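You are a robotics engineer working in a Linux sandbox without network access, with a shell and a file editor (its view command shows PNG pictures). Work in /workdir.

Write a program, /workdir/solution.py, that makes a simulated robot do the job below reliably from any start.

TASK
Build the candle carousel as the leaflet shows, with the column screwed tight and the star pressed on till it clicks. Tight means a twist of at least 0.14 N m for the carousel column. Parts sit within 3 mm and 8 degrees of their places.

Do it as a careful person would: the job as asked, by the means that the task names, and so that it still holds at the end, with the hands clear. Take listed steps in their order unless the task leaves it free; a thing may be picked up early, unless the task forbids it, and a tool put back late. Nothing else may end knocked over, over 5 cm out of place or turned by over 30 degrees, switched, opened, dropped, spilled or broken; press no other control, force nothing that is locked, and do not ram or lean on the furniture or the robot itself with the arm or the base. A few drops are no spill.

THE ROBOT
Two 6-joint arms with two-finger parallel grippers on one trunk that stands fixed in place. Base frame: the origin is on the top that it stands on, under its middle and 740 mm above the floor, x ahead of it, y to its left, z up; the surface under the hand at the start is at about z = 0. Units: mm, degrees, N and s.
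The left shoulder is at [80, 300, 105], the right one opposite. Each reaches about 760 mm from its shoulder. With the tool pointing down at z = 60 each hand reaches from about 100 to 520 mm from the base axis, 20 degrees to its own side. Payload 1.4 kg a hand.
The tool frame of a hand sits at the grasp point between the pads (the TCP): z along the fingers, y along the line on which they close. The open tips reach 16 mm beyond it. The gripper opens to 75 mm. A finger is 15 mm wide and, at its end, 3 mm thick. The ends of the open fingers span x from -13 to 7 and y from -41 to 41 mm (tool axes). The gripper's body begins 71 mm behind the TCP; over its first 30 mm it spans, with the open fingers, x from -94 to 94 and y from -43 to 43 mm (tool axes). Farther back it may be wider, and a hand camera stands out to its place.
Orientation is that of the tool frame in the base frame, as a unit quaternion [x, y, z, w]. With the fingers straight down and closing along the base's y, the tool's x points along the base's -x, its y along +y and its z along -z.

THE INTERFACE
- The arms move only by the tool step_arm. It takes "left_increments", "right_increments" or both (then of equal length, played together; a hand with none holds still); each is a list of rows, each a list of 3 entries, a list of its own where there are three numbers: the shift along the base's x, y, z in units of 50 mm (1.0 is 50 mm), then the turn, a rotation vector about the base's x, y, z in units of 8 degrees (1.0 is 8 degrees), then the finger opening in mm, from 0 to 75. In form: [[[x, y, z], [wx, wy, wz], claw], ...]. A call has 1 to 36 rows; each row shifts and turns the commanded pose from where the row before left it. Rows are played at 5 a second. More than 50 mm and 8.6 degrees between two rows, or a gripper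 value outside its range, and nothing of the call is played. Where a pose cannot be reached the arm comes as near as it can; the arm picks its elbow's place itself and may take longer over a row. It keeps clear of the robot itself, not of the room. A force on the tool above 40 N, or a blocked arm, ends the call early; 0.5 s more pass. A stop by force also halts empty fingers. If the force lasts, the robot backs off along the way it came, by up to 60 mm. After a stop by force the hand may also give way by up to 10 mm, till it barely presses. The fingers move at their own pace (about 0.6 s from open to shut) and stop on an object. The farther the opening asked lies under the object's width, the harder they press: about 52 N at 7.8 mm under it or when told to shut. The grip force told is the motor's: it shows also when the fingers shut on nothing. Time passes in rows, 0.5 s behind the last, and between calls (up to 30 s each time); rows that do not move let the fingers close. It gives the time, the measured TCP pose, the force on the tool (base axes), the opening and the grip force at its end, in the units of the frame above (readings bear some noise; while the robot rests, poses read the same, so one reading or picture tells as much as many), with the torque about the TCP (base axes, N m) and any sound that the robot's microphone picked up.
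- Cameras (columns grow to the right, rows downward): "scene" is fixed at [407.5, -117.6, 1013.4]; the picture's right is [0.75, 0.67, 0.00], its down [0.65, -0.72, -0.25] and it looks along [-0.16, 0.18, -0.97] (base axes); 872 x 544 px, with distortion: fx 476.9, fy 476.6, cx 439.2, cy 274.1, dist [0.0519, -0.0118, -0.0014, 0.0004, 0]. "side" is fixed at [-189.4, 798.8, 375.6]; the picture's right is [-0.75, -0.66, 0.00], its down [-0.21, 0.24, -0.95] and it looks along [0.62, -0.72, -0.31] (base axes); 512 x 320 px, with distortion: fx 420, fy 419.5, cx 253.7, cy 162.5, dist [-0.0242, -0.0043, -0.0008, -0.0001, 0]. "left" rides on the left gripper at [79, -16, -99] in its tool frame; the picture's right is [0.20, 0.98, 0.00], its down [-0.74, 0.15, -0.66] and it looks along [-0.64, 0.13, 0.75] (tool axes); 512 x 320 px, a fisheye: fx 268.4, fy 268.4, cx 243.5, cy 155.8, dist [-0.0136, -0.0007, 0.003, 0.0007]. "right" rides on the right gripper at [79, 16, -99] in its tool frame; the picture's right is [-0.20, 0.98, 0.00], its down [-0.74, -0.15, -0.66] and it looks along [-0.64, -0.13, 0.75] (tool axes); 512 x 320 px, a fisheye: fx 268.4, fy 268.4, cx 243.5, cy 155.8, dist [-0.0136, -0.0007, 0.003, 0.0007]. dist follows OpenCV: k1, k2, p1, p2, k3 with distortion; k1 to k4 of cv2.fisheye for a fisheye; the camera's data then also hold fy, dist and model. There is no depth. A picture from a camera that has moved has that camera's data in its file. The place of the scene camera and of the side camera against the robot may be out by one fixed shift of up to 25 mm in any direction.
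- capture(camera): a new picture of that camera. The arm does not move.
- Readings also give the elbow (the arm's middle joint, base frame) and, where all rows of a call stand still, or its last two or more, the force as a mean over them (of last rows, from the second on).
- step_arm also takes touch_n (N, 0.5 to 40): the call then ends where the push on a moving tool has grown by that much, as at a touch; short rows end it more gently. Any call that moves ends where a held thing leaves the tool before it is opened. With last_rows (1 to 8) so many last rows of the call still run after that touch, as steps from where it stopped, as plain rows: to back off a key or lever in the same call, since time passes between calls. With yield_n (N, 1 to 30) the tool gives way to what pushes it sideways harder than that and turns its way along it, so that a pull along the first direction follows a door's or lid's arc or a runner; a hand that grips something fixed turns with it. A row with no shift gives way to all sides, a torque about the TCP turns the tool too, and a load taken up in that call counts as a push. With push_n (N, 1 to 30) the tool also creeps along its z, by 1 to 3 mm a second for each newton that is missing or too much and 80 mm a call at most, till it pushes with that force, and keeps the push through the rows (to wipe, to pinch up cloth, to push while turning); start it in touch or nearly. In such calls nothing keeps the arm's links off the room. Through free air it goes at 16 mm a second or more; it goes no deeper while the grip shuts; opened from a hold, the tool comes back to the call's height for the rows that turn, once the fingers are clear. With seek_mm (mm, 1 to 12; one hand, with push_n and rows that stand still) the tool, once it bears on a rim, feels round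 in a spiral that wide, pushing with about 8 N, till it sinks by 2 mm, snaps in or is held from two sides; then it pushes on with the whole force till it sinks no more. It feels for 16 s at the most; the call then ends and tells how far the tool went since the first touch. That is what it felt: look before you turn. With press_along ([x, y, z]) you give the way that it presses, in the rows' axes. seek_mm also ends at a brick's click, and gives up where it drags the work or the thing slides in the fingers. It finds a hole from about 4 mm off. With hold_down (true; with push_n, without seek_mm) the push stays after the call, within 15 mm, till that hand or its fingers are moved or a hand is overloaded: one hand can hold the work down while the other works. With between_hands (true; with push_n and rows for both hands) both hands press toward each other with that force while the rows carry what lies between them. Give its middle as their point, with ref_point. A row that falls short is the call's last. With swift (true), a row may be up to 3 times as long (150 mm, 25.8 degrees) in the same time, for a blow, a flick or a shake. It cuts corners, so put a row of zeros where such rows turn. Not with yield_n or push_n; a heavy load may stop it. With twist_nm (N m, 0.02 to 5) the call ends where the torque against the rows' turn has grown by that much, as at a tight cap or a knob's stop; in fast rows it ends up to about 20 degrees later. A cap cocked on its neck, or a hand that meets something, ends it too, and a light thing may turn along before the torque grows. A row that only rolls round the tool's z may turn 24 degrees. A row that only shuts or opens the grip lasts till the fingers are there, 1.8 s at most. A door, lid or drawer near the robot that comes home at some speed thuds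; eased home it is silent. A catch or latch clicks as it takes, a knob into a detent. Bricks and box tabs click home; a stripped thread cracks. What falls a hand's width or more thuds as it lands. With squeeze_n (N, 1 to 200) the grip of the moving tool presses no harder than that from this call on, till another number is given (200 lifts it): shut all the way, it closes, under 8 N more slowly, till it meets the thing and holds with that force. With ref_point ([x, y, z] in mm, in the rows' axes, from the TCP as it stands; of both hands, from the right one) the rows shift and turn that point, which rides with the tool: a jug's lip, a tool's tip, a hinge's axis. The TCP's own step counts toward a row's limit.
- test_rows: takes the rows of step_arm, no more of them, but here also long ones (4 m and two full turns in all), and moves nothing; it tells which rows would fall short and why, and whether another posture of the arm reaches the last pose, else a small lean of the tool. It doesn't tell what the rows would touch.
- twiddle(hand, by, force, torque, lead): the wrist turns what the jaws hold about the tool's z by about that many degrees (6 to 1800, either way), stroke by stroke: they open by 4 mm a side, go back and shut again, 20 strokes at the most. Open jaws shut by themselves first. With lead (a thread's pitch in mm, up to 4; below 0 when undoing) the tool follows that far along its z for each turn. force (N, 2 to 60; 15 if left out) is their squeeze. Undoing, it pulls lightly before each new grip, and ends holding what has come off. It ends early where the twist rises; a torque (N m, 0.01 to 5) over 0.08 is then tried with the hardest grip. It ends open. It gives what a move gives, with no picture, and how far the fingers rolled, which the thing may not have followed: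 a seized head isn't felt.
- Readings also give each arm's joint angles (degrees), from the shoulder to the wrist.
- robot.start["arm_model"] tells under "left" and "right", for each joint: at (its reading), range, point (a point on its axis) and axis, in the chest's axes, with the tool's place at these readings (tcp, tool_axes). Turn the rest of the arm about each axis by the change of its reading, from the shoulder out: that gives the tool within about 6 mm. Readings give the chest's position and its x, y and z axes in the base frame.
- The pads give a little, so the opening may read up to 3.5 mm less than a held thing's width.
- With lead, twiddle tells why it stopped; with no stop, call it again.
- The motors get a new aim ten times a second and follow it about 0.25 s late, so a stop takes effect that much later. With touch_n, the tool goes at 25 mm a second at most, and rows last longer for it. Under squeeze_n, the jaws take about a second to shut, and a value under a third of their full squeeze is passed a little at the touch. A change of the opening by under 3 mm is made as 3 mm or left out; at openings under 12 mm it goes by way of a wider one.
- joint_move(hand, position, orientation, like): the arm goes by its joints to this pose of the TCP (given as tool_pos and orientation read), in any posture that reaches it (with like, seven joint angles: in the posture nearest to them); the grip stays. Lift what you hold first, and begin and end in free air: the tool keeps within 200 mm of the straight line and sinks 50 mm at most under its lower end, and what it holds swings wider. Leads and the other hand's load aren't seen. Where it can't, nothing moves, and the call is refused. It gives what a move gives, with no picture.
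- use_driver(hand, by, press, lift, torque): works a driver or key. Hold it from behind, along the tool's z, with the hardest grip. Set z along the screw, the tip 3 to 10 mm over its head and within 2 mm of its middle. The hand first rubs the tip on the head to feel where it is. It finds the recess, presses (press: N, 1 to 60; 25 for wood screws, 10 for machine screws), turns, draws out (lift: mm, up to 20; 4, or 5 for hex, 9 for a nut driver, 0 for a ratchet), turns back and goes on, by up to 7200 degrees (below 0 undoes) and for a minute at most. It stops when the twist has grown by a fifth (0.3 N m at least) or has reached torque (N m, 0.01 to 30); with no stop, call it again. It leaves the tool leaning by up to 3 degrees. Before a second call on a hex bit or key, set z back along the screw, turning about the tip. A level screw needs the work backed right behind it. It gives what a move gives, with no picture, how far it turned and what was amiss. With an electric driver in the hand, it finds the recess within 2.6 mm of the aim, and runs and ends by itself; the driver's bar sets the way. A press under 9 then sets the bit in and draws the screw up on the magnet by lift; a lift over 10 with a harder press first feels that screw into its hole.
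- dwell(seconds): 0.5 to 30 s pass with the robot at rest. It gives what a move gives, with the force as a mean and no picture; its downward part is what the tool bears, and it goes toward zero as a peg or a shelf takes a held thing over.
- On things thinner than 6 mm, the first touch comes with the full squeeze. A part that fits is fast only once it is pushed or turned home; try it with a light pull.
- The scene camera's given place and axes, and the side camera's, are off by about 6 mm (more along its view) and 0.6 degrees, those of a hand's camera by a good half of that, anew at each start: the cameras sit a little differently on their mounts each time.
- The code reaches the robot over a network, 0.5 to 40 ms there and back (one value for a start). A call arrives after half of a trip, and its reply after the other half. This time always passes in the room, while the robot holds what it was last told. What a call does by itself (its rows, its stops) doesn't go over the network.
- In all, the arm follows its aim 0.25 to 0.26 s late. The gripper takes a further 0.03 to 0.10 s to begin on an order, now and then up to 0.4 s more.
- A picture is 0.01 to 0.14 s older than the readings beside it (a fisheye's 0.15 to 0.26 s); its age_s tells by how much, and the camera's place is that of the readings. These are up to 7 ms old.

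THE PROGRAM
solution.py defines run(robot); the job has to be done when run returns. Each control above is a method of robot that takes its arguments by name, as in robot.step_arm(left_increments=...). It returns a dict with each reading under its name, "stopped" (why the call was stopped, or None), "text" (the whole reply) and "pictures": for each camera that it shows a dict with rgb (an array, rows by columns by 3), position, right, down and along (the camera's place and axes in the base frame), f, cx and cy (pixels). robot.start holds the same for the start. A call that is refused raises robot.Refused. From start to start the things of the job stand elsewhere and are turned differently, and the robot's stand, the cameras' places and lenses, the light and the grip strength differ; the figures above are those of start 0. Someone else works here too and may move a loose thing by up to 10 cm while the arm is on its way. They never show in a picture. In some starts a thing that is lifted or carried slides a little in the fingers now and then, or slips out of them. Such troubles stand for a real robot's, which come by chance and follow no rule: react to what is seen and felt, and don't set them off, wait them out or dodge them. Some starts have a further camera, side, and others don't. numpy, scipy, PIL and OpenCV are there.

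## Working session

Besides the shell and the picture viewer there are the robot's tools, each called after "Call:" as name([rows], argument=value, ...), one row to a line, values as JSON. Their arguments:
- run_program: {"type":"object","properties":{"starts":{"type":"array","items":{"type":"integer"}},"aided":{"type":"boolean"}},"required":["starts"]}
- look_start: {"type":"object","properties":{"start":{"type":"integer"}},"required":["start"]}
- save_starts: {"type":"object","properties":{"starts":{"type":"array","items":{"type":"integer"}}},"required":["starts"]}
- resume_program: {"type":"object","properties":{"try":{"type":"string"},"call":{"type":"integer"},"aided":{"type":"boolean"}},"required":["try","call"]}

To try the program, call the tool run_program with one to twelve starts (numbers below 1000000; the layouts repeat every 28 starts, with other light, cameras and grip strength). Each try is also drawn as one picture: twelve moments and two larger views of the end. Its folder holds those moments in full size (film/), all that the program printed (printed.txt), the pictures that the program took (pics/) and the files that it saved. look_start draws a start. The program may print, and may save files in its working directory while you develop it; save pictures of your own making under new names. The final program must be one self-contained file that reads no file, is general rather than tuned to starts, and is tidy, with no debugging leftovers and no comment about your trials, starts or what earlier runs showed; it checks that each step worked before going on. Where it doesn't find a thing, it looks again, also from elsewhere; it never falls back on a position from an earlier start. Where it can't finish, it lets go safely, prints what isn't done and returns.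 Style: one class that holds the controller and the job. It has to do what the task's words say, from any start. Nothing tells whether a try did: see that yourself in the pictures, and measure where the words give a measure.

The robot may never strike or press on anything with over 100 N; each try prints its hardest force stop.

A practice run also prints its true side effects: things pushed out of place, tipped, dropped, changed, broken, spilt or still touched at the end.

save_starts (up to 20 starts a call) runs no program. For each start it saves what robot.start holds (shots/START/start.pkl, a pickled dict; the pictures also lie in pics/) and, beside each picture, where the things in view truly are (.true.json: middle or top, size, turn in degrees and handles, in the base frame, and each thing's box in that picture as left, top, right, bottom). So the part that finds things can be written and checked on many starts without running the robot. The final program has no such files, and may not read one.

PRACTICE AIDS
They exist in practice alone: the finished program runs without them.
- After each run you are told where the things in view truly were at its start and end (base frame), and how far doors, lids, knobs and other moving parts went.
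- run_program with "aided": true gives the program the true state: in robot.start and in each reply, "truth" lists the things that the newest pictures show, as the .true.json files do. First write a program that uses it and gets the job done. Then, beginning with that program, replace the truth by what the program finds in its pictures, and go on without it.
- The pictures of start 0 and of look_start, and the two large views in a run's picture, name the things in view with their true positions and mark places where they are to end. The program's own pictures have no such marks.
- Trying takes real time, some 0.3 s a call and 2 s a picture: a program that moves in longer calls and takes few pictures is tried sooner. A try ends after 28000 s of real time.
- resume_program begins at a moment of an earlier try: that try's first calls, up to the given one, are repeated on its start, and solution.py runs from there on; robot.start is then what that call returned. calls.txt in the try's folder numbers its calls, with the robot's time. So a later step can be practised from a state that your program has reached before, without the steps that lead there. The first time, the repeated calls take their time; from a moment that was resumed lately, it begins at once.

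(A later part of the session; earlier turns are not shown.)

```bash
cd /workdir && cat src/d_*.py
```

```text
    # ------------------------------------------------------------ room to move

    def angles(self, hand, T):
        """The joint readings at which the hand is truly at T."""
        offset, sag, play = hand.errors
        q = inverse(hand.arm, inv(hand.parent.local) @ T @ inv(hand.local)) - offset - play
        return q - sag * loads(hand.arm, q)

    def balls(self, hand, q, opening=None, load=None):
        """Balls that cover the arm, the hand and its load (a thing and its pose in the hand)."""
        opening = hand.gap if opening is None else opening
        offset, sag, _ = hand.errors
        tool, points, axes = forward(hand.arm, q + offset + sag * loads(hand.arm, q))
        finger = FINGER_BALLS + (0, opening / 2, 0, 0)
        own = [finger, finger * (1, -1, 1, 1), PALM_BALLS, CAMERA_BALLS * (1, -hand.sign, 1, 1)]
        if load is not None:
            skin = carry(load[1], load[0].kind.body.skin)
            own.append(np.c_[skin, np.ones(len(skin))][::len(skin) // 40 + 1])
        own = np.vstack(own)
        links = [points[..., a, :] + t * (points[..., a + 1, :] - points[..., a, :])
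                 for a, t in [(0, 0), *product((1, 2), (0, 0.2, 0.4, 0.6, 0.8)), (3, 0), (3, 1)]]
        centres = np.concatenate([carry(tool @ hand.local, own[:, :3]), np.stack(links, -2)], -2)
        return carry(hand.parent.local, centres), np.r_[own[:, 3], np.full(len(links), 43.0)]

    def other(self, hand):
        return self.right if hand is self.left else self.left

    def load(self, hand):
        return hand.held and (hand.held, hand.held.local)

    def surroundings(self, hand, without=(), other_at=None):
        """What a hand has to keep clear of: the things, the mast and the other arm at some angles."""
        skins = [carry(self.pose(thing), thing.kind.body.skin) for thing in self.things
                 if thing.parent not in self.hands and thing is not self.mat and thing not in without]
        other = self.other(hand)
        centres, radii = self.balls(other, np.atleast_2d(other.q if other_at is None else other_at), 75, self.load(other))
        kept = (radii > 11) | (np.arange(len(radii)) % 8 == 0)
        robot = np.c_[centres[:, kept].reshape(-1, 3), np.tile(radii[kept], len(centres)) + 18]
        return Record(tree=cKDTree(np.vstack(skins)), robot=robot, mat=inv(self.pose(self.mat)))

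    @staticmethod
    def room(around, centres, radii):
        """The distance of each ball from the things and the robot, and from the table or the mat."""
        things = around.tree.query(centres, distance_upper_bound=85)[0]
        mast = norm(centres[..., :2]) - 55
        flat = centres.reshape(-1, 3)
        squares = np.sum(flat ** 2, 1)[:, None] - 2 * flat @ around.robot[:, :3].T + np.sum(around.robot[:, :3] ** 2, 1)
        robot = (np.sqrt(abs(squares)) - around.robot[:, 3]).min(1).reshape(things.shape)
        beyond = abs(carry(around.mat, centres) - (0, 0, 4)) - (400, 150, 4)
        ground = np.minimum(centres[..., 2], norm(np.maximum(beyond, 0)) + np.minimum(beyond.max(-1), 0))
        return np.minimum(np.minimum(things, robot), mast) - radii, ground - radii

    def clearance(self, hand, q, around, opening=None, load=None, low=False):
        """The least room round the arm at some angles. With low, the fingers may all but touch the table."""
        centres, radii = self.balls(hand, q, opening, load)
        things, ground = self.room(around, centres[:, :-13], radii[:-13])
        elbow = self.room(around, centres[:, -10:], radii[-10:])[0]
        own = norm(centres[:, :-13, None] - centres[:, None, -13:-8]).min(2) - radii[:-13] - 55
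        ground = ground * np.where(low & (radii[:-13] < 10), 4, 1)
        return np.min([things.min(1), ground.min(1), elbow.min(1), own.min(1)], 0)

    @staticmethod
    def slack(hand, q):
        """How far the joints are from their limits, and from postures that the robot has refused."""
        limits = np.minimum(q - hand.arm.limits[0], hand.arm.limits[1] - q).min(-1)
        return np.min([limits] + [abs(q - posture).max(-1) - 6 for posture in hand.refused], 0)

    def strain(self, hand, poses, around, opening=None, load=None, low=False, wish=14.0):
        """The cost of each row of tool poses: infinite if one is out of reach or touches something."""
        q = self.angles(hand, poses)
        slack = self.slack(hand, q).min(-1)
        costs, fit = np.full(slack.shape, np.inf), slack > 3.5
        if fit.any():
            room = self.clearance(hand, q[fit].reshape(-1, 6), around, opening, load, low).reshape(fit.sum(), -1).min(1)
            wrist = np.sum(((q[fit][:, 0, 4:] - (90, 0)) / (45, 130)) ** 2, 1)
            costs[fit] = np.where(room > 2.5, np.maximum(1 - room / wish, 0) ** 2 * 6 + 8 / slack[fit] + wrist, np.inf)
        return costs

    def varied(self, costs):
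        """Costs with some chance in them after a trouble, so that the next attempt goes another way."""
        return costs + self.dice.uniform(0, min(self.troubles, 3), costs.shape)

    def way(self, hand, a, b, step):
        """Angles from a to b, so close that no part of the hand goes more than a step between them."""
        moved = norm(np.diff(self.balls(hand, np.linspace(a, b, 4))[0], axis=0)).sum(0).max()
        return np.linspace(a, b, int(max(moved / step, abs(b - a).max() / 6)) + 2)

    def waypoints(self, hand, ends):
        """Joint angles worth passing: drawn back or lifted from either end, folded up, and strewn between."""
        dice = np.random.default_rng(0)
        lift, back = grid((0, 35, 80, 140), (0, 45, 100))[1:].T
        drawn = frame(np.outer(lift, UP)) @ forward(hand.arm, ends)[0][:, None] @ frame(-np.outer(back, UP))
        folded = np.c_[np.linspace(*ends[:, 0], 3), np.tile(self.folded(hand)[1:], (3, 1))]
        between = ends[0] + dice.uniform(-0.5, 1.5, (130, 1)).clip(0, 1) * (ends[1] - ends[0])
        strewn = between + dice.uniform(0.2, 1.2, (130, 1)) * dice.normal((0, -22, -4, 6, 0, 0), (14, 20, 16, 18, 6, 10), (130, 6))
        points = np.vstack([inverse(hand.arm, drawn).reshape(-1, 6), folded, strewn])
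        return points[self.slack(hand, points) > 4]

    def route(self, hand, goal):
        """Corners of a free way in joint space from where the hand is to a goal, if there is one."""
        around, load, ends = self.surroundings(hand), self.load(hand), np.array([hand.q, goal])
        tight, tips = self.clearance(hand, ends, around, load=load), forward(hand.arm, ends)[0][:, :3, 3]

        def clear(q, margin):
            away = norm(forward(hand.arm, q)[0][:, None, :3, 3] - tips)
            return self.clearance(hand, q, around, load=load) > np.minimum((tight - 2 + margin / 150 * away).min(1), margin)

        points = self.waypoints(hand, ends)
        for margin in (22, 10):
            nodes = np.vstack([ends, points[clear(points, margin)]])
            lengths, passed = norm((nodes[:, None] - nodes) * (6, 6, 5, 3, 2, 1)) + 25, set()
            for _ in range(150):
                before, path = dijkstra(lengths, indices=1, return_predecessors=True)[1], [0]
                while path[-1] > 1 or len(path) == 1:
                    path.append(before[path[-1]])
                if path[-1] < 0:
                    break
                for a, b in zip(path, path[1:]):
                    if (a, b) not in passed and not all(
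                            clear(self.way(hand, nodes[a], nodes[b], step), margin).all() for step in (60, 10)):
                        lengths[a, b] = lengths[b, a] = np.inf
                        lengths[[node for node in (a, b) if node > 1]] += 30
                        break
                    passed.add((a, b))
                else:
                    return nodes[path]
        return None

    # ------------------------------------------------------------ moving

    def play(self, hand, commands, **options):
        """Sends commanded joint angles as rows; returns why it stopped, if it did."""
        rows = []
        for T in forward(hand.arm, np.array(commands))[0]:
            shift, spin = T[:3, 3] - hand.aim[:3, 3], rotvec(T[:3, :3] @ hand.aim[:3, :3].T)
            count = int(max(norm(shift) / 48, norm(spin) / 8.4)) + 1
            rows += [[(shift / count / 50).tolist(), (spin / count / 8).tolist(), float(hand.opening)]] * count
            hand.aim = T
        for first in range(0, len(rows), 36):
            reply = self.read(self.robot.step_arm(**{hand.side + "_increments": rows[first:first + 36]}, **options))
            self.clicks += len(re.findall("heard.*(click|snap)", reply["text"]))
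            if reply["stopped"] or any("out of reach" in key for key in reply):
                hand.aim = forward(hand.arm, hand.q)[0]
                return reply["stopped"] or "out of reach"
        return None

    def follow(self, hand, path, extra=0.0, free=True, **options):
        """Takes the joints along a path, leading each by its sag and friction, and then lets the lead go."""
        start, path = hand.q, np.array([hand.q, *path])
        offset, sag, friction = hand.lag.T
        rests = path - offset - sag * loads(hand.arm, path)
        heading, commands = np.zeros(6), []
        for step, rest in zip(np.diff(path, axis=0), rests[1:]):
            heading = np.where(abs(step) > 0.01, np.sign(step), heading)
            if not commands:
                commands.append(rests[0] + heading * friction * 0.8)
            commands.append(rest + heading * (friction + extra))
        stopped = self.play(hand, np.clip(commands + [commands[-1], rests[-1]], *hand.arm.limits), **options)
        miss = hand.q - path[-1]
        if stopped == "out of reach" and abs(miss).max() > 1.5:
            hand.refused.append(path[-1])
        if free and (stopped not in (None, "out of reach") or abs(miss).max() > 4):
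            raise RuntimeError(f"the {hand.name} was held up: {stopped}")
        if free and not stopped:
            self.learn_lag(hand, path[-1] - start, heading, miss - heading * extra)
        return stopped

    @staticmethod
    def learn_lag(hand, moved, heading, miss):
        """Updates each joint's offset, sag and friction from how far it came to rest off its aim."""
        hand.lag_doubt[:, 0, 0] += min(0.008 * norm(moved), 0.3) ** 2 + 0.05 ** 2
        hand.lag_doubt[:, 2, 2] += min(0.002 * norm(moved), 0.05) ** 2
        H = np.c_[np.ones(6), hand.loads, -heading]
        PH = np.einsum("jab,jb->ja", hand.lag_doubt, H)
        gain = PH / (np.sum(PH * H, 1) + SCATTER ** 2)[:, None] * (abs(moved) > 0.3)[:, None]
        hand.lag += gain * miss.clip(-1.2, 1.2)[:, None]
        hand.lag_doubt -= gain[:, :, None] * PH[:, None]
        hand.lag[:, 0] += 0.4 * miss * (heading == 0)

    def travel(self, hand, goal):
        """Goes round everything to some joint angles."""
        if abs(goal - hand.q).max() < 1.5:
            return
        corners, path = self.route(hand, goal), []
        if corners is None:
            raise RuntimeError(f"no free way for the {hand.name}")
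        for a, b in zip(corners, corners[1:]):
            t = np.linspace(0, 1, len(self.way(hand, a, b, 32)) + 1)[1:, None]
            path += list(a + (b - a) * (t - np.sin(2 * np.pi * t) / 9))
        self.follow(hand, path)

    def slide(self, hand, T, step=8.0, **options):
        """Takes the hand straight to a pose."""
        start = self.pose(hand)
        change = np.r_[T[:3, 3] - start[:3, 3], rotvec(T[:3, :3] @ start[:3, :3].T)]
        count = int(max(norm(change[:3]) / step, norm(change[3:]) / 5)) + 2
        path = self.angles(hand, np.array([nudge(start, change * t) for t in np.linspace(0, 1, count + 1)[1:]]))
        if self.slack(hand, path[-1]) < 0:
            raise RuntimeError(f"out of the {hand.name}'s reach")
        return self.follow(hand, path, **options)

    def trim(self, hand, goal, point, weights, tries=8):
        """Steps single joints till the weighted error of a point in the hand is under 1 in every row.

        A joint moves in jumps and sticks again a little off its aim, so as few are moved as will do.
        Returns whether it had to move.
        """
        extra, choices = np.zeros(6), grid(*[(0, 1)] * 6)[1:]
        for attempt in range(tries):
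            J = weights @ jacobian(hand.arm, hand.q, carry(forward(hand.arm, hand.q)[0], point))
            error = J @ (goal - hand.q)
            if abs(error).max() < 1:
                return attempt > 0
            used = J * choices[:, None]
            across = np.swapaxes(used, 1, 2)
            steps = np.linalg.solve(across @ used + 0.05 * np.eye(6), (across @ error)[..., None])[..., 0]
            steps = np.sign(steps) * np.maximum(abs(steps), 0.32) * choices
            costs = np.sum((error - steps @ J.T) ** 2, 1) + 0.4 * choices @ np.sum((J * SCATTER) ** 2, 0)
            if abs(error[:3]).max() < 1 and costs.min() > error @ error:
                return attempt > 0
            step, before = steps[costs.argmin()], hand.q
            self.follow(hand, before + np.outer((1 / 2, 1), step), extra)
            extra = np.where((step != 0) & ((hand.q - before) * np.sign(step) < 0.1), extra + 0.12, 0)
        return True

    def press(self, hand, point, forces, done):
        """Bears straight down at a point of the hand with one force after another, till a test is passed.

        Each joint is led by as much as it gives under its share, so that the hand keeps its attitude.
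        """
        offset, sag, friction = hand.lag.T
        rest = hand.q - offset - sag * hand.loads
        levers = jacobian(hand.arm, hand.q, carry(forward(hand.arm, hand.q)[0], point))[2] / RAD / 1000
        for force in forces:
            lead = -levers * force / STIFFNESS
            command = np.clip(rest + lead + np.clip(lead, -friction, friction) / 2, *hand.arm.limits + [[1], [-1]])
            if done() or self.play(hand, [command] * 2):
                return

    def grip(self, hand, opening, **options):
        hand.opening = opening
        rows = [[[0, 0, 0], [0, 0, 0], float(opening)]] * (1 if opening else 4)
        self.read(self.robot.step_arm(**{hand.side + "_increments": rows}, **options))

    def stand_off(self, hand, goal):
        """Goes to some joint angles in free air; empty fingers then open wide, out of the camera's way."""
        self.travel(hand, goal)
        if not hand.held and hand.opening < 75:
            self.grip(hand, 75)

    @staticmethod
    def folded(hand, outward=15):
        return np.array([outward * hand.sign * np.sign(hand.arm.axes[0, 2]), -42, 100, 70, 90, 0])

    def park(self, hand, outward=15):
        """Folds an arm up and turns it away from the work."""
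        self.stand_off(hand, self.folded(hand, outward))

    def watch(self, hand, target, distances, elevations, across=None, worker_at=None, without=()):
        """Brings a hand's camera to a place with a free view of a point, if so wished across a direction.

        Tells whether there is such a place.
        """
        towards = target - hand.arm.points[0]
        bearing = np.arctan2(towards[1], towards[0]) / RAD
        distance, elevation, azimuth = grid(distances, elevations, bearing + np.arange(-75, 76, 15)).T
        sights = (turn(azimuth) @ turn(elevation, (0, 1, 0)))[:, :3, 0]
        poses = pointing(azimuth - 8 * hand.sign, 60 - elevation)
        poses[:, :3, 3] = target - distance[:, None] * sights - poses[:, :3, :3] @ hand.eye.local[:3, 3]
        costs = self.strain(hand, poses[:, None], self.surroundings(hand, other_at=worker_at), 75, wish=35)
        around = self.surroundings(hand, without, worker_at)
        around.robot = around.robot[around.robot[:, 3] > 29] - (0, 0, 0, 18)
        rays = target - sights[:, None] * np.arange(25, 200, 8)[:, None]
        costs += np.maximum(12 - self.room(around, rays, 0)[0].min(1), 0) / 2
        costs += abs(distance - distances[0]) / 50 + abs(elevation - elevations[0]) / 25
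        if across is not None:
            costs += 6 * (unit(sights[:, :2]) @ unit(across[:2])) ** 2
        for index in np.argsort(self.varied(costs))[:min(np.isfinite(costs).sum(), 12):3]:
            goal = self.angles(hand, poses[index])
            if self.route(hand, goal) is not None:
                self.stand_off(hand, goal)
                return True
        return False
```

```bash
cd /workdir && cat src/e_*.py
```

```text
    # ------------------------------------------------------------ finding things

    def calibrate_eye(self, hand):
        """Finds how a camera sits on its hand from the edges of the fingers."""
        for opening in (28, 75):
            self.grip(hand, opening)
            view = self.view(hand.eye)
            shifts = grid(*[np.arange(-10, 10.1, 1.0)] * 3, [0], [0], [0])
            ratings = self.scan(view, hand, self.pose(hand), shifts) - 2e-4 * norm(shifts) ** 2
            start = np.zeros(len(self.covariance))
            start[hand.eye.slots[:3]] = -shifts[ratings.argmax(), :3] @ self.pose(hand)[:3, :3]
            fit = self.refine([view], [hand], start, 3.0, 8)
            if fit.scores[hand.name] > 0.3:
                self.accept(fit)

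    def beyond_mat(self, points):
        """How far points lie outside the mat's outline."""
        return (abs(carry(inv(self.pose(self.mat)), points)[..., :2]) - (400, 150)).max(-1)

    def leeway(self, thing):
        """How freely a thing can be raised and tilted where it is: most on the mat's edge."""
        T, body = self.pose(thing), thing.kind.body
        if thing.parent:
            return np.array([1, 2, 2])
        if thing in (self.mat, self.leaflet):
            return np.array([0.02, 0.02, 0.02])
        beyond = self.beyond_mat(carry(T, body.skin))
        if beyond.min() < 6 and beyond.max() > -6 and self.beyond_mat(carry(T, body.middle)) > -14:
            return np.array([3, 14, 14])
        return np.array([0.3, 0.5, 0.5] if T[2, 2] > 0.9 else [1, 5, 5])

    def lay(self, thing, T, doubt=8):
        """Takes a thing as lying free, somewhere about a pose."""
        self.attach(thing, None, T)
        self.loosen(thing, (doubt, doubt, *self.leeway(thing), 12), carry(T, thing.kind.body.middle), afresh=True)

    def look(self, hands, *wanted, search=None):
        """Looks at some things and finds them again if they have shifted; fails if one isn't there.

        search: a thing that is likely to have shifted.
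        """
        views = [self.view(hand.eye) for hand in hands]
        if search:
            self.recover(views, search, 4)
        for thing in self.observe(views, *wanted):
            if not self.recover(views, thing):
                thing.lost = True
                raise RuntimeError(f"the {thing.name} is not where it was")

    def recover(self, views, thing, doubt=12):
        """Looks for a thing close to its believed pose: slid in the fingers, turned on its seat or shifted."""
        covariance = self.covariance.copy()
        if thing.parent in self.hands:
            self.loosen(thing, (3, 0.3, 3, 1, 6, 3), PAD)
            fit = self.regain(views, thing, (6, 1, 6, 1, 12, 5), carry(inv(thing.local), PAD), self.pose(thing.parent)[:3, :3])
        elif thing.parent:
            self.loosen(thing, (doubt / 12, doubt / 12, doubt / 12, 3, 3, 8))
            fit = self.regain(views, thing, (doubt / 4, doubt / 4, doubt / 4, 4, 4, doubt + 2), 10 * UP)
        else:
            self.loosen(thing, (4, 4, *self.leeway(thing) / 3, 3))
            fit = self.regain(views, thing, (doubt, doubt, *self.leeway(thing), 8), thing.kind.body.middle)
        if fit.scores[thing.name] < FAINT or fit.counts[thing.name] < 30:
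            self.covariance = covariance
            return False
        self.accept(fit)
        return True

    def unexplained(self, view, thing):
        """The pixels that no other known thing covers. A part that was handled may have fallen into the dish."""
        free, camera = view.open.astype(np.uint8), inv(self.pose(view.eye))
        for other in self.things:
            if other is self.dish and thing.attempts > 1 and thing.kind.paint != "brass":
                continue
            local = carry(camera @ self.pose(other), other.kind.body.skin)
            local = local[local[:, 2] > 0.3 * norm(local)]
            if len(local) and self.mat not in (thing, other) and not other.lost and not self.rides_on(other, thing):
                cv2.fillConvexPoly(free, cv2.convexHull(project(view.picture, local).round().astype(np.int32)), 0)
        return cv2.erode(free, np.ones((5, 5))) > 0

    def probes(self, thing, rest):
        """Points just inside a resting thing and what rides on it, and just round it: colour, points and weight."""
        dice, body = np.random.default_rng(0), thing.kind.body
        count, riders = int(np.clip(body.radius, 40, 200)), [other for other in self.things if self.rides_on(other, thing)]
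        skin = carry(rest, body.skin)
        walls, halo = ConvexHull(skin[:, :2]).equations, dice.choice(skin, count)
        gaps = dice.uniform(3, 3 + body.radius / 4, (count, 1))
        halo[:, :2] *= ((gaps - walls[:, 2]) / np.maximum(halo[:, :2] @ walls[:, :2].T, 1e-6)).min(1, keepdims=True)
        probes = [(thing.kind.paint, halo, -0.5)]
        for rider in riders:
            body = rider.kind.body
            points = dice.choice(body.skin, count)
            points += unit(body.middle - points) * dice.uniform(1, 1 + body.radius / 8, (count, 1))
            probes.append((rider.kind.paint, carry(rest @ inv(self.pose(thing)) @ self.pose(rider), points), 1 / len(riders)))
        return probes

    def patches(self, view, thing):
        """The poses on the table at which a thing fills its colour best, with ratings."""
        kind, camera, free = thing.kind, inv(self.pose(view.eye)), self.unexplained(view, thing)
        colours = {name: np.where(free, paint, 0.4) for name, paint in paints(view.picture["rgb"]).items()}
        coloured = cv2.dilate(colours[kind.paint], np.ones((5, 5))) > 0.45
        step, turns = max(kind.body.radius / 25, 3), np.arange(0, 360, 15 if kind.period == 15 else 7.5)
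        spots = grid(np.arange(100, 680, step), np.arange(-680, 681, step), [0])
        in_dish = norm(spots - self.pose(self.dish)[:3, 3]) < 80
        spots[:, 2] = 7.5 if thing is self.mat else 8 * (self.beyond_mat(spots) < 0) + 8 * (in_dish & (thing is not self.dish))
        if thing is self.leaflet:
            spots, turns = spots[self.beyond_mat(spots) > 50], turns[abs(turns - 270) < 50]
        elif thing is not self.mat and view.eye is not self.scene:
            spots = spots[norm(carry(camera, spots)) < 560]
        found = []
        for tilt in kind.rests:
            rest = turn(tilt, (1, 0, 0)) @ frame(-kind.body.middle)
            rest[2, 3] -= carry(rest, kind.body.skin)[:, 2].min()
            middles, probes = carry(camera, spots + carry(rest, kind.body.middle)), self.probes(thing, rest)
            likely = spots[(sample(coloured, project(view.picture, middles), False) | (kind.body.radius > 200)) & (middles[:, 2] > 0)]
            poses, ratings = [], []
            for T in turn(turns[turns < (360 if tilt else kind.period)]):
                rating = -0.15 * (tilt != kind.rests[0])
                for paint, points, weight in probes:
                    local = likely[:, None] @ camera[:3, :3].T + carry(camera @ T, points)
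                    rating += weight * sample(colours[paint], project(view.picture, local.astype(np.float32)), 0.4).mean(1)
                poses.append(frame(likely) @ T @ rest)
                ratings.append(rating)
            poses, ratings = np.concatenate(poses), np.concatenate(ratings)
            marks = carry(poses, kind.body.middle + np.diag((0, 0, 20))[1:]).reshape(-1, 6)
            found += [(ratings[i], poses[i]) for i in peaks(ratings, marks, 30, max(3 * step, 18)) if ratings[i] > 0.2]
        return found

    def sightings(self, view, thing):
        """The few patches of a thing's colour whose edges look most like it."""
        screens, reach = self.screens(view, np.zeros(len(self.covariance))), max(thing.kind.body.radius / 15, 3)
        changes = np.random.default_rng(0).normal(size=(4000, 6)) * (reach, reach, 1, 3, 3, 4)
        return sorted(self.patches(view, thing), key=lambda patch: -patch[0] - 1.5 * self.scan(
            view, thing, patch[1], changes, carry(patch[1], thing.kind.body.middle), screens).max())[:5]

    def hunt(self, view, thing):
        """Searches a picture for a thing anywhere on the table; tells whether it is there."""
        before, finds = (thing.parent, thing.local, self.covariance.copy()), []
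        last = carry(self.pose(thing), thing.kind.body.middle)
        for rating, T in self.sightings(view, thing):
            self.lay(thing, T, 40)
            reach = max(thing.kind.body.radius / 15, 3)
            fit = self.regain([view], thing, (reach, reach, *self.leeway(thing), 5), thing.kind.body.middle)
            score = fit.scores[thing.name] + 0.12 * (norm(carry(T, thing.kind.body.middle) - last) < 25)
            if score > (CLEAR if view.eye is self.scene else 0.57) and fit.counts[thing.name] > min(thing.kind.body.radius, 70):
                finds.append((rating + 1.5 * score, T, fit))
        thing.parent, thing.local, self.covariance = before
        sure, T, fit = max(finds, key=lambda find: find[0], default=(0, None, None))
        if sure < 1.4:
            return False
        self.lay(thing, T, 40)
        self.accept(fit)
        thing.lost = False
        return True

    def shadow(self, picture, hand, q):
        """How far each pixel of the scene picture lies from an arm at some angles."""
        centres, radii = self.balls(hand, q)
        local, free = carry(inv(self.pose(self.scene)), centres), np.ones(picture["rgb"].shape[:2], np.uint8)
        for pixel, radius in zip(project(picture, local), (radii + 10) * picture["f"] / local[:, 2]):
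            cv2.circle(free, pixel.round().astype(int).tolist(), int(radius), 0, -1)
        return np.minimum(cv2.distanceTransform(free, cv2.DIST_L2, 3), 25)

    def overview(self):
        """The scene camera's view, merged from pictures with the arms folded out of its way."""
        picture = dict(self.robot.start["pictures"]["scene"])
        table = project(picture, carry(inv(self.pose(self.scene)), grid(range(120, 560, 20), range(-540, 541, 20), [10])))
        free = np.zeros(picture["rgb"].shape[:2], np.float32)
        for _ in range(3):
            for hand in self.hands:
                folds = [self.folded(hand, outward) + lean * np.array([0, 1, 0, -1, 0, 0])
                         for outward, lean in ((15, 0), (-25, 0), (55, 0), (60, 30), (100, 30))]
                self.travel(hand, max(folds, key=lambda q: sample(np.maximum(free, self.shadow(picture, hand, q)), table, 0).sum()))
            rgb = self.robot.capture(camera="scene")["pictures"]["scene"]["rgb"]
            now = np.minimum(*[self.shadow(picture, hand, hand.q) for hand in self.hands])
            share = cv2.GaussianBlur(np.float32((now > free) | (free == 0)), (0, 0), 2)[..., None]
            picture["rgb"], free = np.uint8(picture["rgb"] * (1 - share) + rgb * share), np.maximum(free, now)
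            if sample(free, table, 25).min() > 10:
                break
        view = self.view(self.scene, picture)
        view.open = free > 0
        return view

    def glance(self, hand, target):
        """Turns a hand's camera toward a point, staying above all that may stand on the table."""
        bearing = angle(hand.arm.axes[0], np.array([1.0, 0, 0]), target - hand.arm.points[0])
        self.stand_off(hand, np.array([np.clip(bearing, -70, 70), -25, 100, 86, 90, 0]))

    def haunts(self, thing):
        """Places to look for a thing: where it was, where the scene camera sees its like, and all over."""
        last = carry(self.pose(thing), thing.kind.body.middle)
        for _ in range(2 * (last[2] > -100)):
            yield carry(self.pose(thing), thing.kind.body.middle)
        view = self.overview()
        if self.hunt(view, thing):
            thing.lost = True
            yield from [carry(self.pose(thing), thing.kind.body.middle)] * 2
        yield from [carry(T, thing.kind.body.middle) for _, T in self.sightings(view, thing)][:3]
        yield from sorted(grid((200, 400), range(-480, 481, 160), [20]), key=lambda place: norm(place - last))

    def find(self, thing, high=False):
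        """Gets a good look at a thing with a free hand's camera, wherever it has gone."""
        for attempt, target in enumerate(self.haunts(thing)):
            hand = min((hand for hand in self.hands if not hand.held),
                       key=lambda hand: abs(norm(target - hand.arm.points[0]) - 300 - 150 * (attempt % 2)))
            self.park(self.other(hand))
            if high or not self.watch(hand, target, (230, 180, 290, 360), (45, 57, 33, 22), without=[thing]):
                self.glance(hand, target)
            views, fixed = [self.view(hand.eye)], thing.parent or not thing.kind.hold
            amiss = self.observe(views, thing if fixed else self.mat)
            if fixed and (not amiss or self.recover(views, thing, 25)):
                thing.lost = False
                return
            if thing.parent and attempt == 0:
                self.find(thing.parent)
            elif self.hunt(views[0], thing):
                return
        raise RuntimeError(f"the {thing.name} can't be found")

    def calibrate_arm(self, hand):
        """Learns an arm's errors by looking at the dish from several sides."""
        self.park(self.other(hand))
        for distance, elevation, bearing in ((300, 45, 0), (230, 55, 60), (210, 25, -30), (210, 30, 30)):
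            centre = self.pose(self.dish)[:3, 3]
            sight = rot(UP * (bearing + 90)) @ (centre - hand.arm.points[0])
            if self.watch(hand, centre, (distance, distance + 40), (elevation, elevation - 12), sight, without=[self.dish]):
                views = [self.view(hand.eye)]
                if self.observe(views, self.dish) and not self.recover(views, self.dish):
                    self.find(self.dish)

    def survey(self):
        """Raises the arms, finds everything on the table and ties the cameras and the arms to it."""
        for hand in self.hands:
            self.follow(hand, hand.q + np.outer(np.linspace(0.25, 1, 4), (0, -18, 0, 0, 0, 0)))
            self.park(hand)
            self.calibrate_eye(hand)
        view = self.overview()
        for thing in self.things:
            if thing.parent is None:
                self.hunt(view, thing)
        for thing in (self.mat, self.dish):
            if thing.lost:
                self.find(thing, high=True)
        for hand in self.hands:
            self.park(self.other(hand))
            self.glance(hand, self.pose(self.dish)[:3, 3])
            views = [self.view(hand.eye)]
            if self.recover(views, self.dish, 22):
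                self.observe(views, self.dish)
        if self.leaflet.lost:
            with suppress(RuntimeError):
                self.find(self.leaflet, high=True)
        self.find(self.column, high=True)
        for hand in self.hands:
            self.calibrate_arm(hand)
        for thing in self.things:
            if thing.lost and thing is not self.leaflet:
                self.find(thing)
```

```bash
cd /workdir && sed -n 1,270p src/f_*.py
```

```text
    # ------------------------------------------------------------ planning

    def grip_costs(self, hand, part, poses, around, lift, mask):
        """The cost of each grip (where the mask is set) on a part at each pose, with the way to and from it."""
        tools = poses[:, None] @ grips(part.kind)[mask]
        rows = np.stack([tools, tools @ frame(-45 * UP), frame(lift * UP) @ tools], 2)
        costs = np.full((len(poses),) + mask.shape, np.inf)
        if mask.any():
            costs[:, mask] = self.strain(hand, rows, around, part.kind.width + 18, low=True)
        return self.varied(costs)

    @staticmethod
    def alike(costs, period):
        """Each grip's least cost when the part may be turned about its axis by its period."""
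        return np.tile(costs.reshape(*costs.shape[:-1], -1, period // 15).min(-2), 360 // period)

    def plan(self, part, seat):
        """Chooses a hand and a grip that bring a part to its seat, or else to a stop from where one can."""
        fit, loose, plans, ends = fitting(part.kind), not self.entered(part, seat), [], []
        here, period = self.pose(part)[None], part.kind.period if loose else 360
        seats = self.pose(seat.host) @ seat.poses if loose else self.place_of(part, seat)[None]
        for hand in self.hands:
            around = self.surroundings(hand, [part], self.folded(self.other(hand)))
            taking = self.grip_costs(hand, part, here, around, 30 * loose, fit)[0]
            giving = self.grip_costs(hand, part, seats, around, seat.above * loose, fit)
            giving = self.alike(giving + seat.costs[:len(seats), None, None], period).min(0) + seat.tilt_costs[:, None]
            plans.append((taking + giving, hand, None))
            ends.append((hand, around, taking, giving))
        if min(plan[0].min() for plan in plans) > 7:
            stops = self.stops(part) if loose else seats @ turn(np.arange(-75, 76, 15))
            onward = np.min([(self.grip_costs(hand, part, stops, around, 30 * loose, fit & np.isfinite(giving)) + giving).min((1, 2))
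                             for hand, around, _, giving in ends], 0)
            for hand, around, taking, _ in ends:
                useful = fit & np.isfinite(self.alike(taking, period))
                leaving = self.alike(self.grip_costs(hand, part, stops, around, 30 * loose, useful), period)
                plans += [(rest + (taking + costs) / 3 + 3, hand, stop) for rest, costs, stop in zip(onward, leaving, stops)]
        costs, hand, stop = min(plans, key=lambda plan: plan[0].min())
        if np.isinf(costs.min()):
            raise RuntimeError(f"no grip brings the {part.name} to its place")
        return hand, grips(part.kind).reshape(-1, 4, 4)[costs.argmin()], stop

    def stops(self, part):
        """Free places on the mat where a part can be put down, upright or lying as it does."""
        body, mat = part.kind.body, self.pose(self.mat)
        dice = np.random.default_rng(1)
        lying = min(part.kind.rests, key=lambda tilt: abs(np.cos(tilt * RAD) - self.pose(part)[2, 2]))
        tilts = dice.choice([part.kind.rests[0], lying, lying], 600)
        poses = turn(dice.uniform(0, 360, 600)) @ turn(tilts, (1, 0, 0)) @ frame(-body.middle)
        poses[:, :3, 3] += carry(mat, dice.uniform((-390, -140, 8), (390, 140, 8), (600, 3)))
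        poses[:, 2, 3] += mat[2, 3] + 8 - carry(poses, body.skin)[..., 2].min(1)
        skins = carry(poses, body.skin[::5])
        free = self.surroundings(self.left, [part]).tree.query(skins, distance_upper_bound=40)[0].min(1) > 25
        free &= (abs(carry(inv(mat), skins)[..., :2]) < (385, 135)).all((1, 2))
        free &= norm(poses[:, :2, 3] - self.pose(self.dish)[:2, 3]) > 110
        return poses[free][:100]

    def turned_to_suit(self, hand, poses, lift, costs=0.0):
        """Of the poses in which the held part may be put down, the one that suits the arm best."""
        part = hand.held
        poses = poses @ turn(np.arange(0, 360, part.kind.period))[:, None]
        tools = poses @ inv(part.local)
        rows = np.stack([tools, tools @ frame(-40 * UP), frame(lift * UP) @ tools], 2)
        around = self.surroundings(hand, other_at=self.folded(self.other(hand)))
        costs = costs + self.strain(hand, rows, around, part.kind.width + 16, low=True)
        return poses.reshape(-1, 4, 4)[costs.argmin()] if np.isfinite(costs.min()) else None

    # ------------------------------------------------------------ handling

    def pick(self, hand, part, grip):
        """Takes a part, looking at it on the way in."""
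        self.park(self.other(hand))
        self.grip(hand, part.kind.width + 18)
        self.travel(hand, self.angles(hand, self.pose(part) @ grip @ frame(-45 * UP)))
        self.look([hand], part, search=part)
        tools = self.pose(part) @ grip @ frame(-np.outer((4, 25), UP))
        if np.isinf(self.strain(hand, tools[None], self.surroundings(hand, [part]), hand.opening, low=True)[0]):
            raise RuntimeError(f"the {part.name} needs another grip")
        self.slide(hand, self.pose(part) @ grip @ frame(-16 * UP))
        self.look([hand], part)
        self.slide(hand, self.pose(part) @ grip @ frame(-3 * UP), 4)
        self.home_in(hand, part, grip)
        self.grip(hand, 0, squeeze_n=20)
        self.take_over(hand, part)

    def lift(self, hand):
        self.slide(hand, frame(30 * UP) @ self.pose(hand), 5)
        self.check_hold(hand)
        self.look([hand], hand.held)

    def home_in(self, hand, part, grip):
        """Trims the open hand into a grip."""
        weights = np.diag(1 / np.array([1.3, 1.3, 1.1, 2, 2, 2]))
        for _ in range(3):
            self.trim(hand, self.angles(hand, self.pose(part) @ grip), PAD, weights)
            self.look([hand], part)
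            if norm(carry(self.pose(hand), PAD) - carry(self.pose(part) @ grip, PAD)) < 2.2:
                return

    def take_over(self, hand, part):
        """Takes a part as held: the pads have drawn its axis into their middle plane."""
        if not self.between_pads(hand, part):
            raise RuntimeError(f"the {hand.name} has missed the {part.name}")
        hand.held = part
        self.attach(part, hand, self.pose(part))
        axis, origin = part.local[:3, 2], part.local[:3, 3]
        middle = origin + axis * ((PAD - origin) @ axis)
        part.local = frame(middle * (1, 0, 1), swing(axis, unit(axis * (1, 0, 1)))) @ frame(-middle) @ part.local
        self.loosen(part, (1, 0.3, 1, 0.7, 2, 2), PAD, afresh=True)

    @staticmethod
    def between_pads(hand, part):
        return -4.5 < hand.gap - part.kind.width < 1.3

    def check_hold(self, hand):
        if not self.between_pads(hand, hand.held):
            raise RuntimeError(f"the {hand.held.name} has slipped from the {hand.name}")

    def release(self, hand, host=None):
        """Opens the fingers and draws them back."""
        part, hand.held = hand.held, None
        self.attach(part, host, self.pose(part))
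        self.grip(hand, part.kind.width + 16)
        self.slide(hand, self.pose(hand) @ frame(-40 * UP), 6)

    def put_down(self, hand, stops):
        """Sets the held part down on the mat, at the best of some places."""
        part, stop = hand.held, self.turned_to_suit(hand, stops, 30)
        if stop is None:
            raise RuntimeError(f"no place to put the {part.name} down")
        self.travel(hand, self.angles(hand, frame(30 * UP) @ stop @ inv(part.local)))
        self.look([hand], part)
        self.check_hold(hand)
        self.slide(hand, frame(7 * UP) @ stop @ inv(part.local))
        self.slide(hand, frame(-3 * UP) @ stop @ inv(part.local), 2.5, free=False)
        self.release(hand)
        self.lay(part, self.pose(part))
        self.look([hand], part)

    def place_of(self, part, seat):
        """The pose on a seat that is nearest to a part's."""
        T = self.pose(part)
        places = [unspun(part.kind, place, T) for place in self.pose(seat.host) @ seat.poses]
        return min(places, key=lambda place: norm(place[:3, 3] - T[:3, 3]) - 30 * place[:3, 0] @ T[:3, 0])

    def aim_of(self, hand, seat, height):
        """The hand's pose that has its part so high over the seat."""
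        return self.place_of(hand.held, seat) @ frame(height * UP) @ inv(hand.held.local)

    def offset(self, part, seat):
        """Where a part's foot is against its seat."""
        return (inv(self.place_of(part, seat)) @ self.pose(part))[:3, 3]

    def entered(self, part, seat):
        offset = self.offset(part, seat)
        return offset[2] < seat.entry - 2.5 and norm(offset[:2]) < (2.5 if offset[2] > seat.entry - 5 else 5)

    def line_up(self, hand, seat):
        """Trims the hand till the shoulder alone would lower its part into the seat's mouth.

        After each miss it aims a little to another side.
        """
        part, ahead = hand.held, unit((self.pose(hand) - self.pose(hand.eye))[:2, 3])
        aside = frame((*DITHER[part.misses % len(DITHER)] @ [ahead, ahead[::-1] * (-1, 1)], 0))
        for _ in range(14):
            self.loosen(part, (0.3, 0.1, 0.3, 0.15, 0.4, 0.3), PAD)
            self.look(self.hands, seat.host, part)
            self.check_hold(hand)
            goal = self.angles(hand, aside @ self.aim_of(hand, seat, seat.entry - 0.5))
            mouth = carry(part.local, seat.mouth * UP)
            arc = jacobian(hand.arm, goal, carry(forward(hand.arm, goal)[0], mouth))[:3, 1]
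            goal[1] += 7 / arc[2]
            weights = np.eye(6)
            weights[:2, 2] = -arc[:2] / arc[2]
            weights /= np.array([0.75, 0.75, 2.5, 1.4, 1.4, 2.5])[:, None]
            if not self.trim(hand, goal, mouth, weights, 10):
                return arc[2]
        raise RuntimeError(f"the {part.name} does not come into line")

    def come_over(self, hand, seat):
        """Brings the held part over its seat, and the other hand's camera to the side of it."""
        part = hand.held
        lift, back = grid((20, 0, 45), (70, 45, 20, 0)).T
        for near in (False, True):
            pose = self.turned_to_suit(hand, self.pose(seat.host) @ seat.poses, seat.above, seat.costs)
            if pose is None:
                raise RuntimeError(f"the {part.name} sits badly in the {hand.name}")
            chosen, tool = inv(self.pose(seat.host)) @ pose, pose @ inv(part.local)
            if not near:
                tools = frame(np.outer(seat.above + lift, UP)) @ tool @ frame(-np.outer(back, UP))
                costs = self.strain(hand, tools[:, None], self.surroundings(hand), load=self.load(hand), wish=30)
                self.travel(hand, self.angles(hand, tools[np.argmin(costs - back / 40)]))
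                self.check_hold(hand)
                self.look([hand], part)
        self.stand_by(hand, seat, pose)
        self.travel(hand, self.angles(hand, frame(seat.above * UP) @ self.pose(seat.host) @ chosen @ inv(part.local)))

    def stand_by(self, hand, seat, pose):
        """Lets the other hand watch the seat, across the working hand's line of sight."""
        other, tool = self.other(hand), pose @ inv(hand.held.local)
        way = np.vstack([self.angles(hand, np.array([frame(seat.above * UP) @ tool, tool, tool @ frame(-50 * UP)])), hand.q])
        target = carry(pose, (max(seat.entry - 20, seat.entry / 2) + seat.mouth) * UP)
        sight = target - (frame(seat.entry * UP) @ tool @ hand.eye.local)[:3, 3]
        self.watch(other, target, (220, 260, 300), (18, 30, 8, 42), sight, way, [seat.host])
        self.review(self.hands, self.dish, seat.host)

    def review(self, hands, *wanted):
        """Looks at the carousel after a touch.

        A part may have given in the fingers, the dish may have shifted, and the yoke rocks and spins freely.
        """
        self.loosen(self.dish, (0.8, 0.8, 0.05, 0.15, 0.15, 0.7))
        for thing in self.things:
            if self.rides_on(thing.parent, self.column):
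                self.loosen(thing, (0.2, 0.2, 0.1, 1, 1, 2))
            elif thing.parent in self.hands:
                self.loosen(thing, (0.7, 0.2, 0.7, 0.5, 1.5, 1), PAD)
        self.look(hands, *wanted, search=self.yoke in wanted and self.yoke.parent is self.column and self.yoke)

    def enter(self, hand, seat):
        """Lowers the held part into the mouth of its seat."""
        part, rate = hand.held, self.line_up(hand, seat)
        drop = self.offset(part, seat)[2] - seat.entry + 3
        path = list(hand.q + np.outer(np.linspace(0.25, 1, 4), (0, -drop / rate, 0, 0, 0, 0)))
        deeper = [self.angles(hand, self.aim_of(hand, seat, seat.entry - depth)) for depth in (3, 5, 7, 9)]
        self.follow(hand, path + [path[-1] + q - deeper[0] for q in deeper[1:]], free=False)
        if seat.host is not self.yoke:
            self.press(hand, carry(part.local, seat.mouth * UP), (3, 5, 8), lambda: self.offset(part, seat)[2] < seat.entry - 4)
        self.review(self.hands, seat.host, part)

    def lower(self, hand, seat):
        """Guides a part down to its seat for as long as it is seen to have entered.

        A bell takes the yoke round to its proper place, but stays short of bearing on it, which could
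        throw the other bell off.
        """
        part, before, rocking = hand.held, np.inf, seat.host is self.yoke
        turning, depth = (self.yoke, 1.5) if rocking else (part, -3)
        for step in range(9):
            self.check_hold(hand)
            height, T = self.offset(part, seat)[2], self.pose(turning)
            twist = angle(T[:3, 2], T[:3, 0], self.place_of(turning, turning.seat)[:3, 0])
            down = (step or rocking) and (height < depth + 4.5 or before - 0.5 < height < 6)
            if down and abs(twist) < 2 or not self.entered(part, seat):
                return
            aim, before = self.aim_of(hand, seat, height - 25 if height > 32 else depth), height
            self.slide(hand, T @ turn(twist * rocking) @ inv(T) @ aim, 3, free=False)
            self.review(self.hands, seat.host, part)

    def insert(self, hand, seat):
        """Gets the held part down on its seat, lifting it off again after a miss."""
        part = hand.held
        for _ in range(5):
            if not self.entered(part, seat):
                self.enter(hand, seat)
            self.lower(hand, seat)
            if self.entered(part, seat):
                return
            part.misses += 1
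            self.slide(hand, self.aim_of(hand, seat, seat.entry + 12), 4, free=False)
            self.review(self.hands, seat.host, part)
        raise RuntimeError(f"the {part.name} does not go in")

    def fetch(self, part, seat):
        """Gets a part into a hand that can bring it to its seat."""
        for _ in range(4):
            hand, grip, stop = self.plan(part, seat)
            loose = not self.entered(part, seat)
            self.pick(hand, part, grip)
            if loose:
                self.lift(hand)
```

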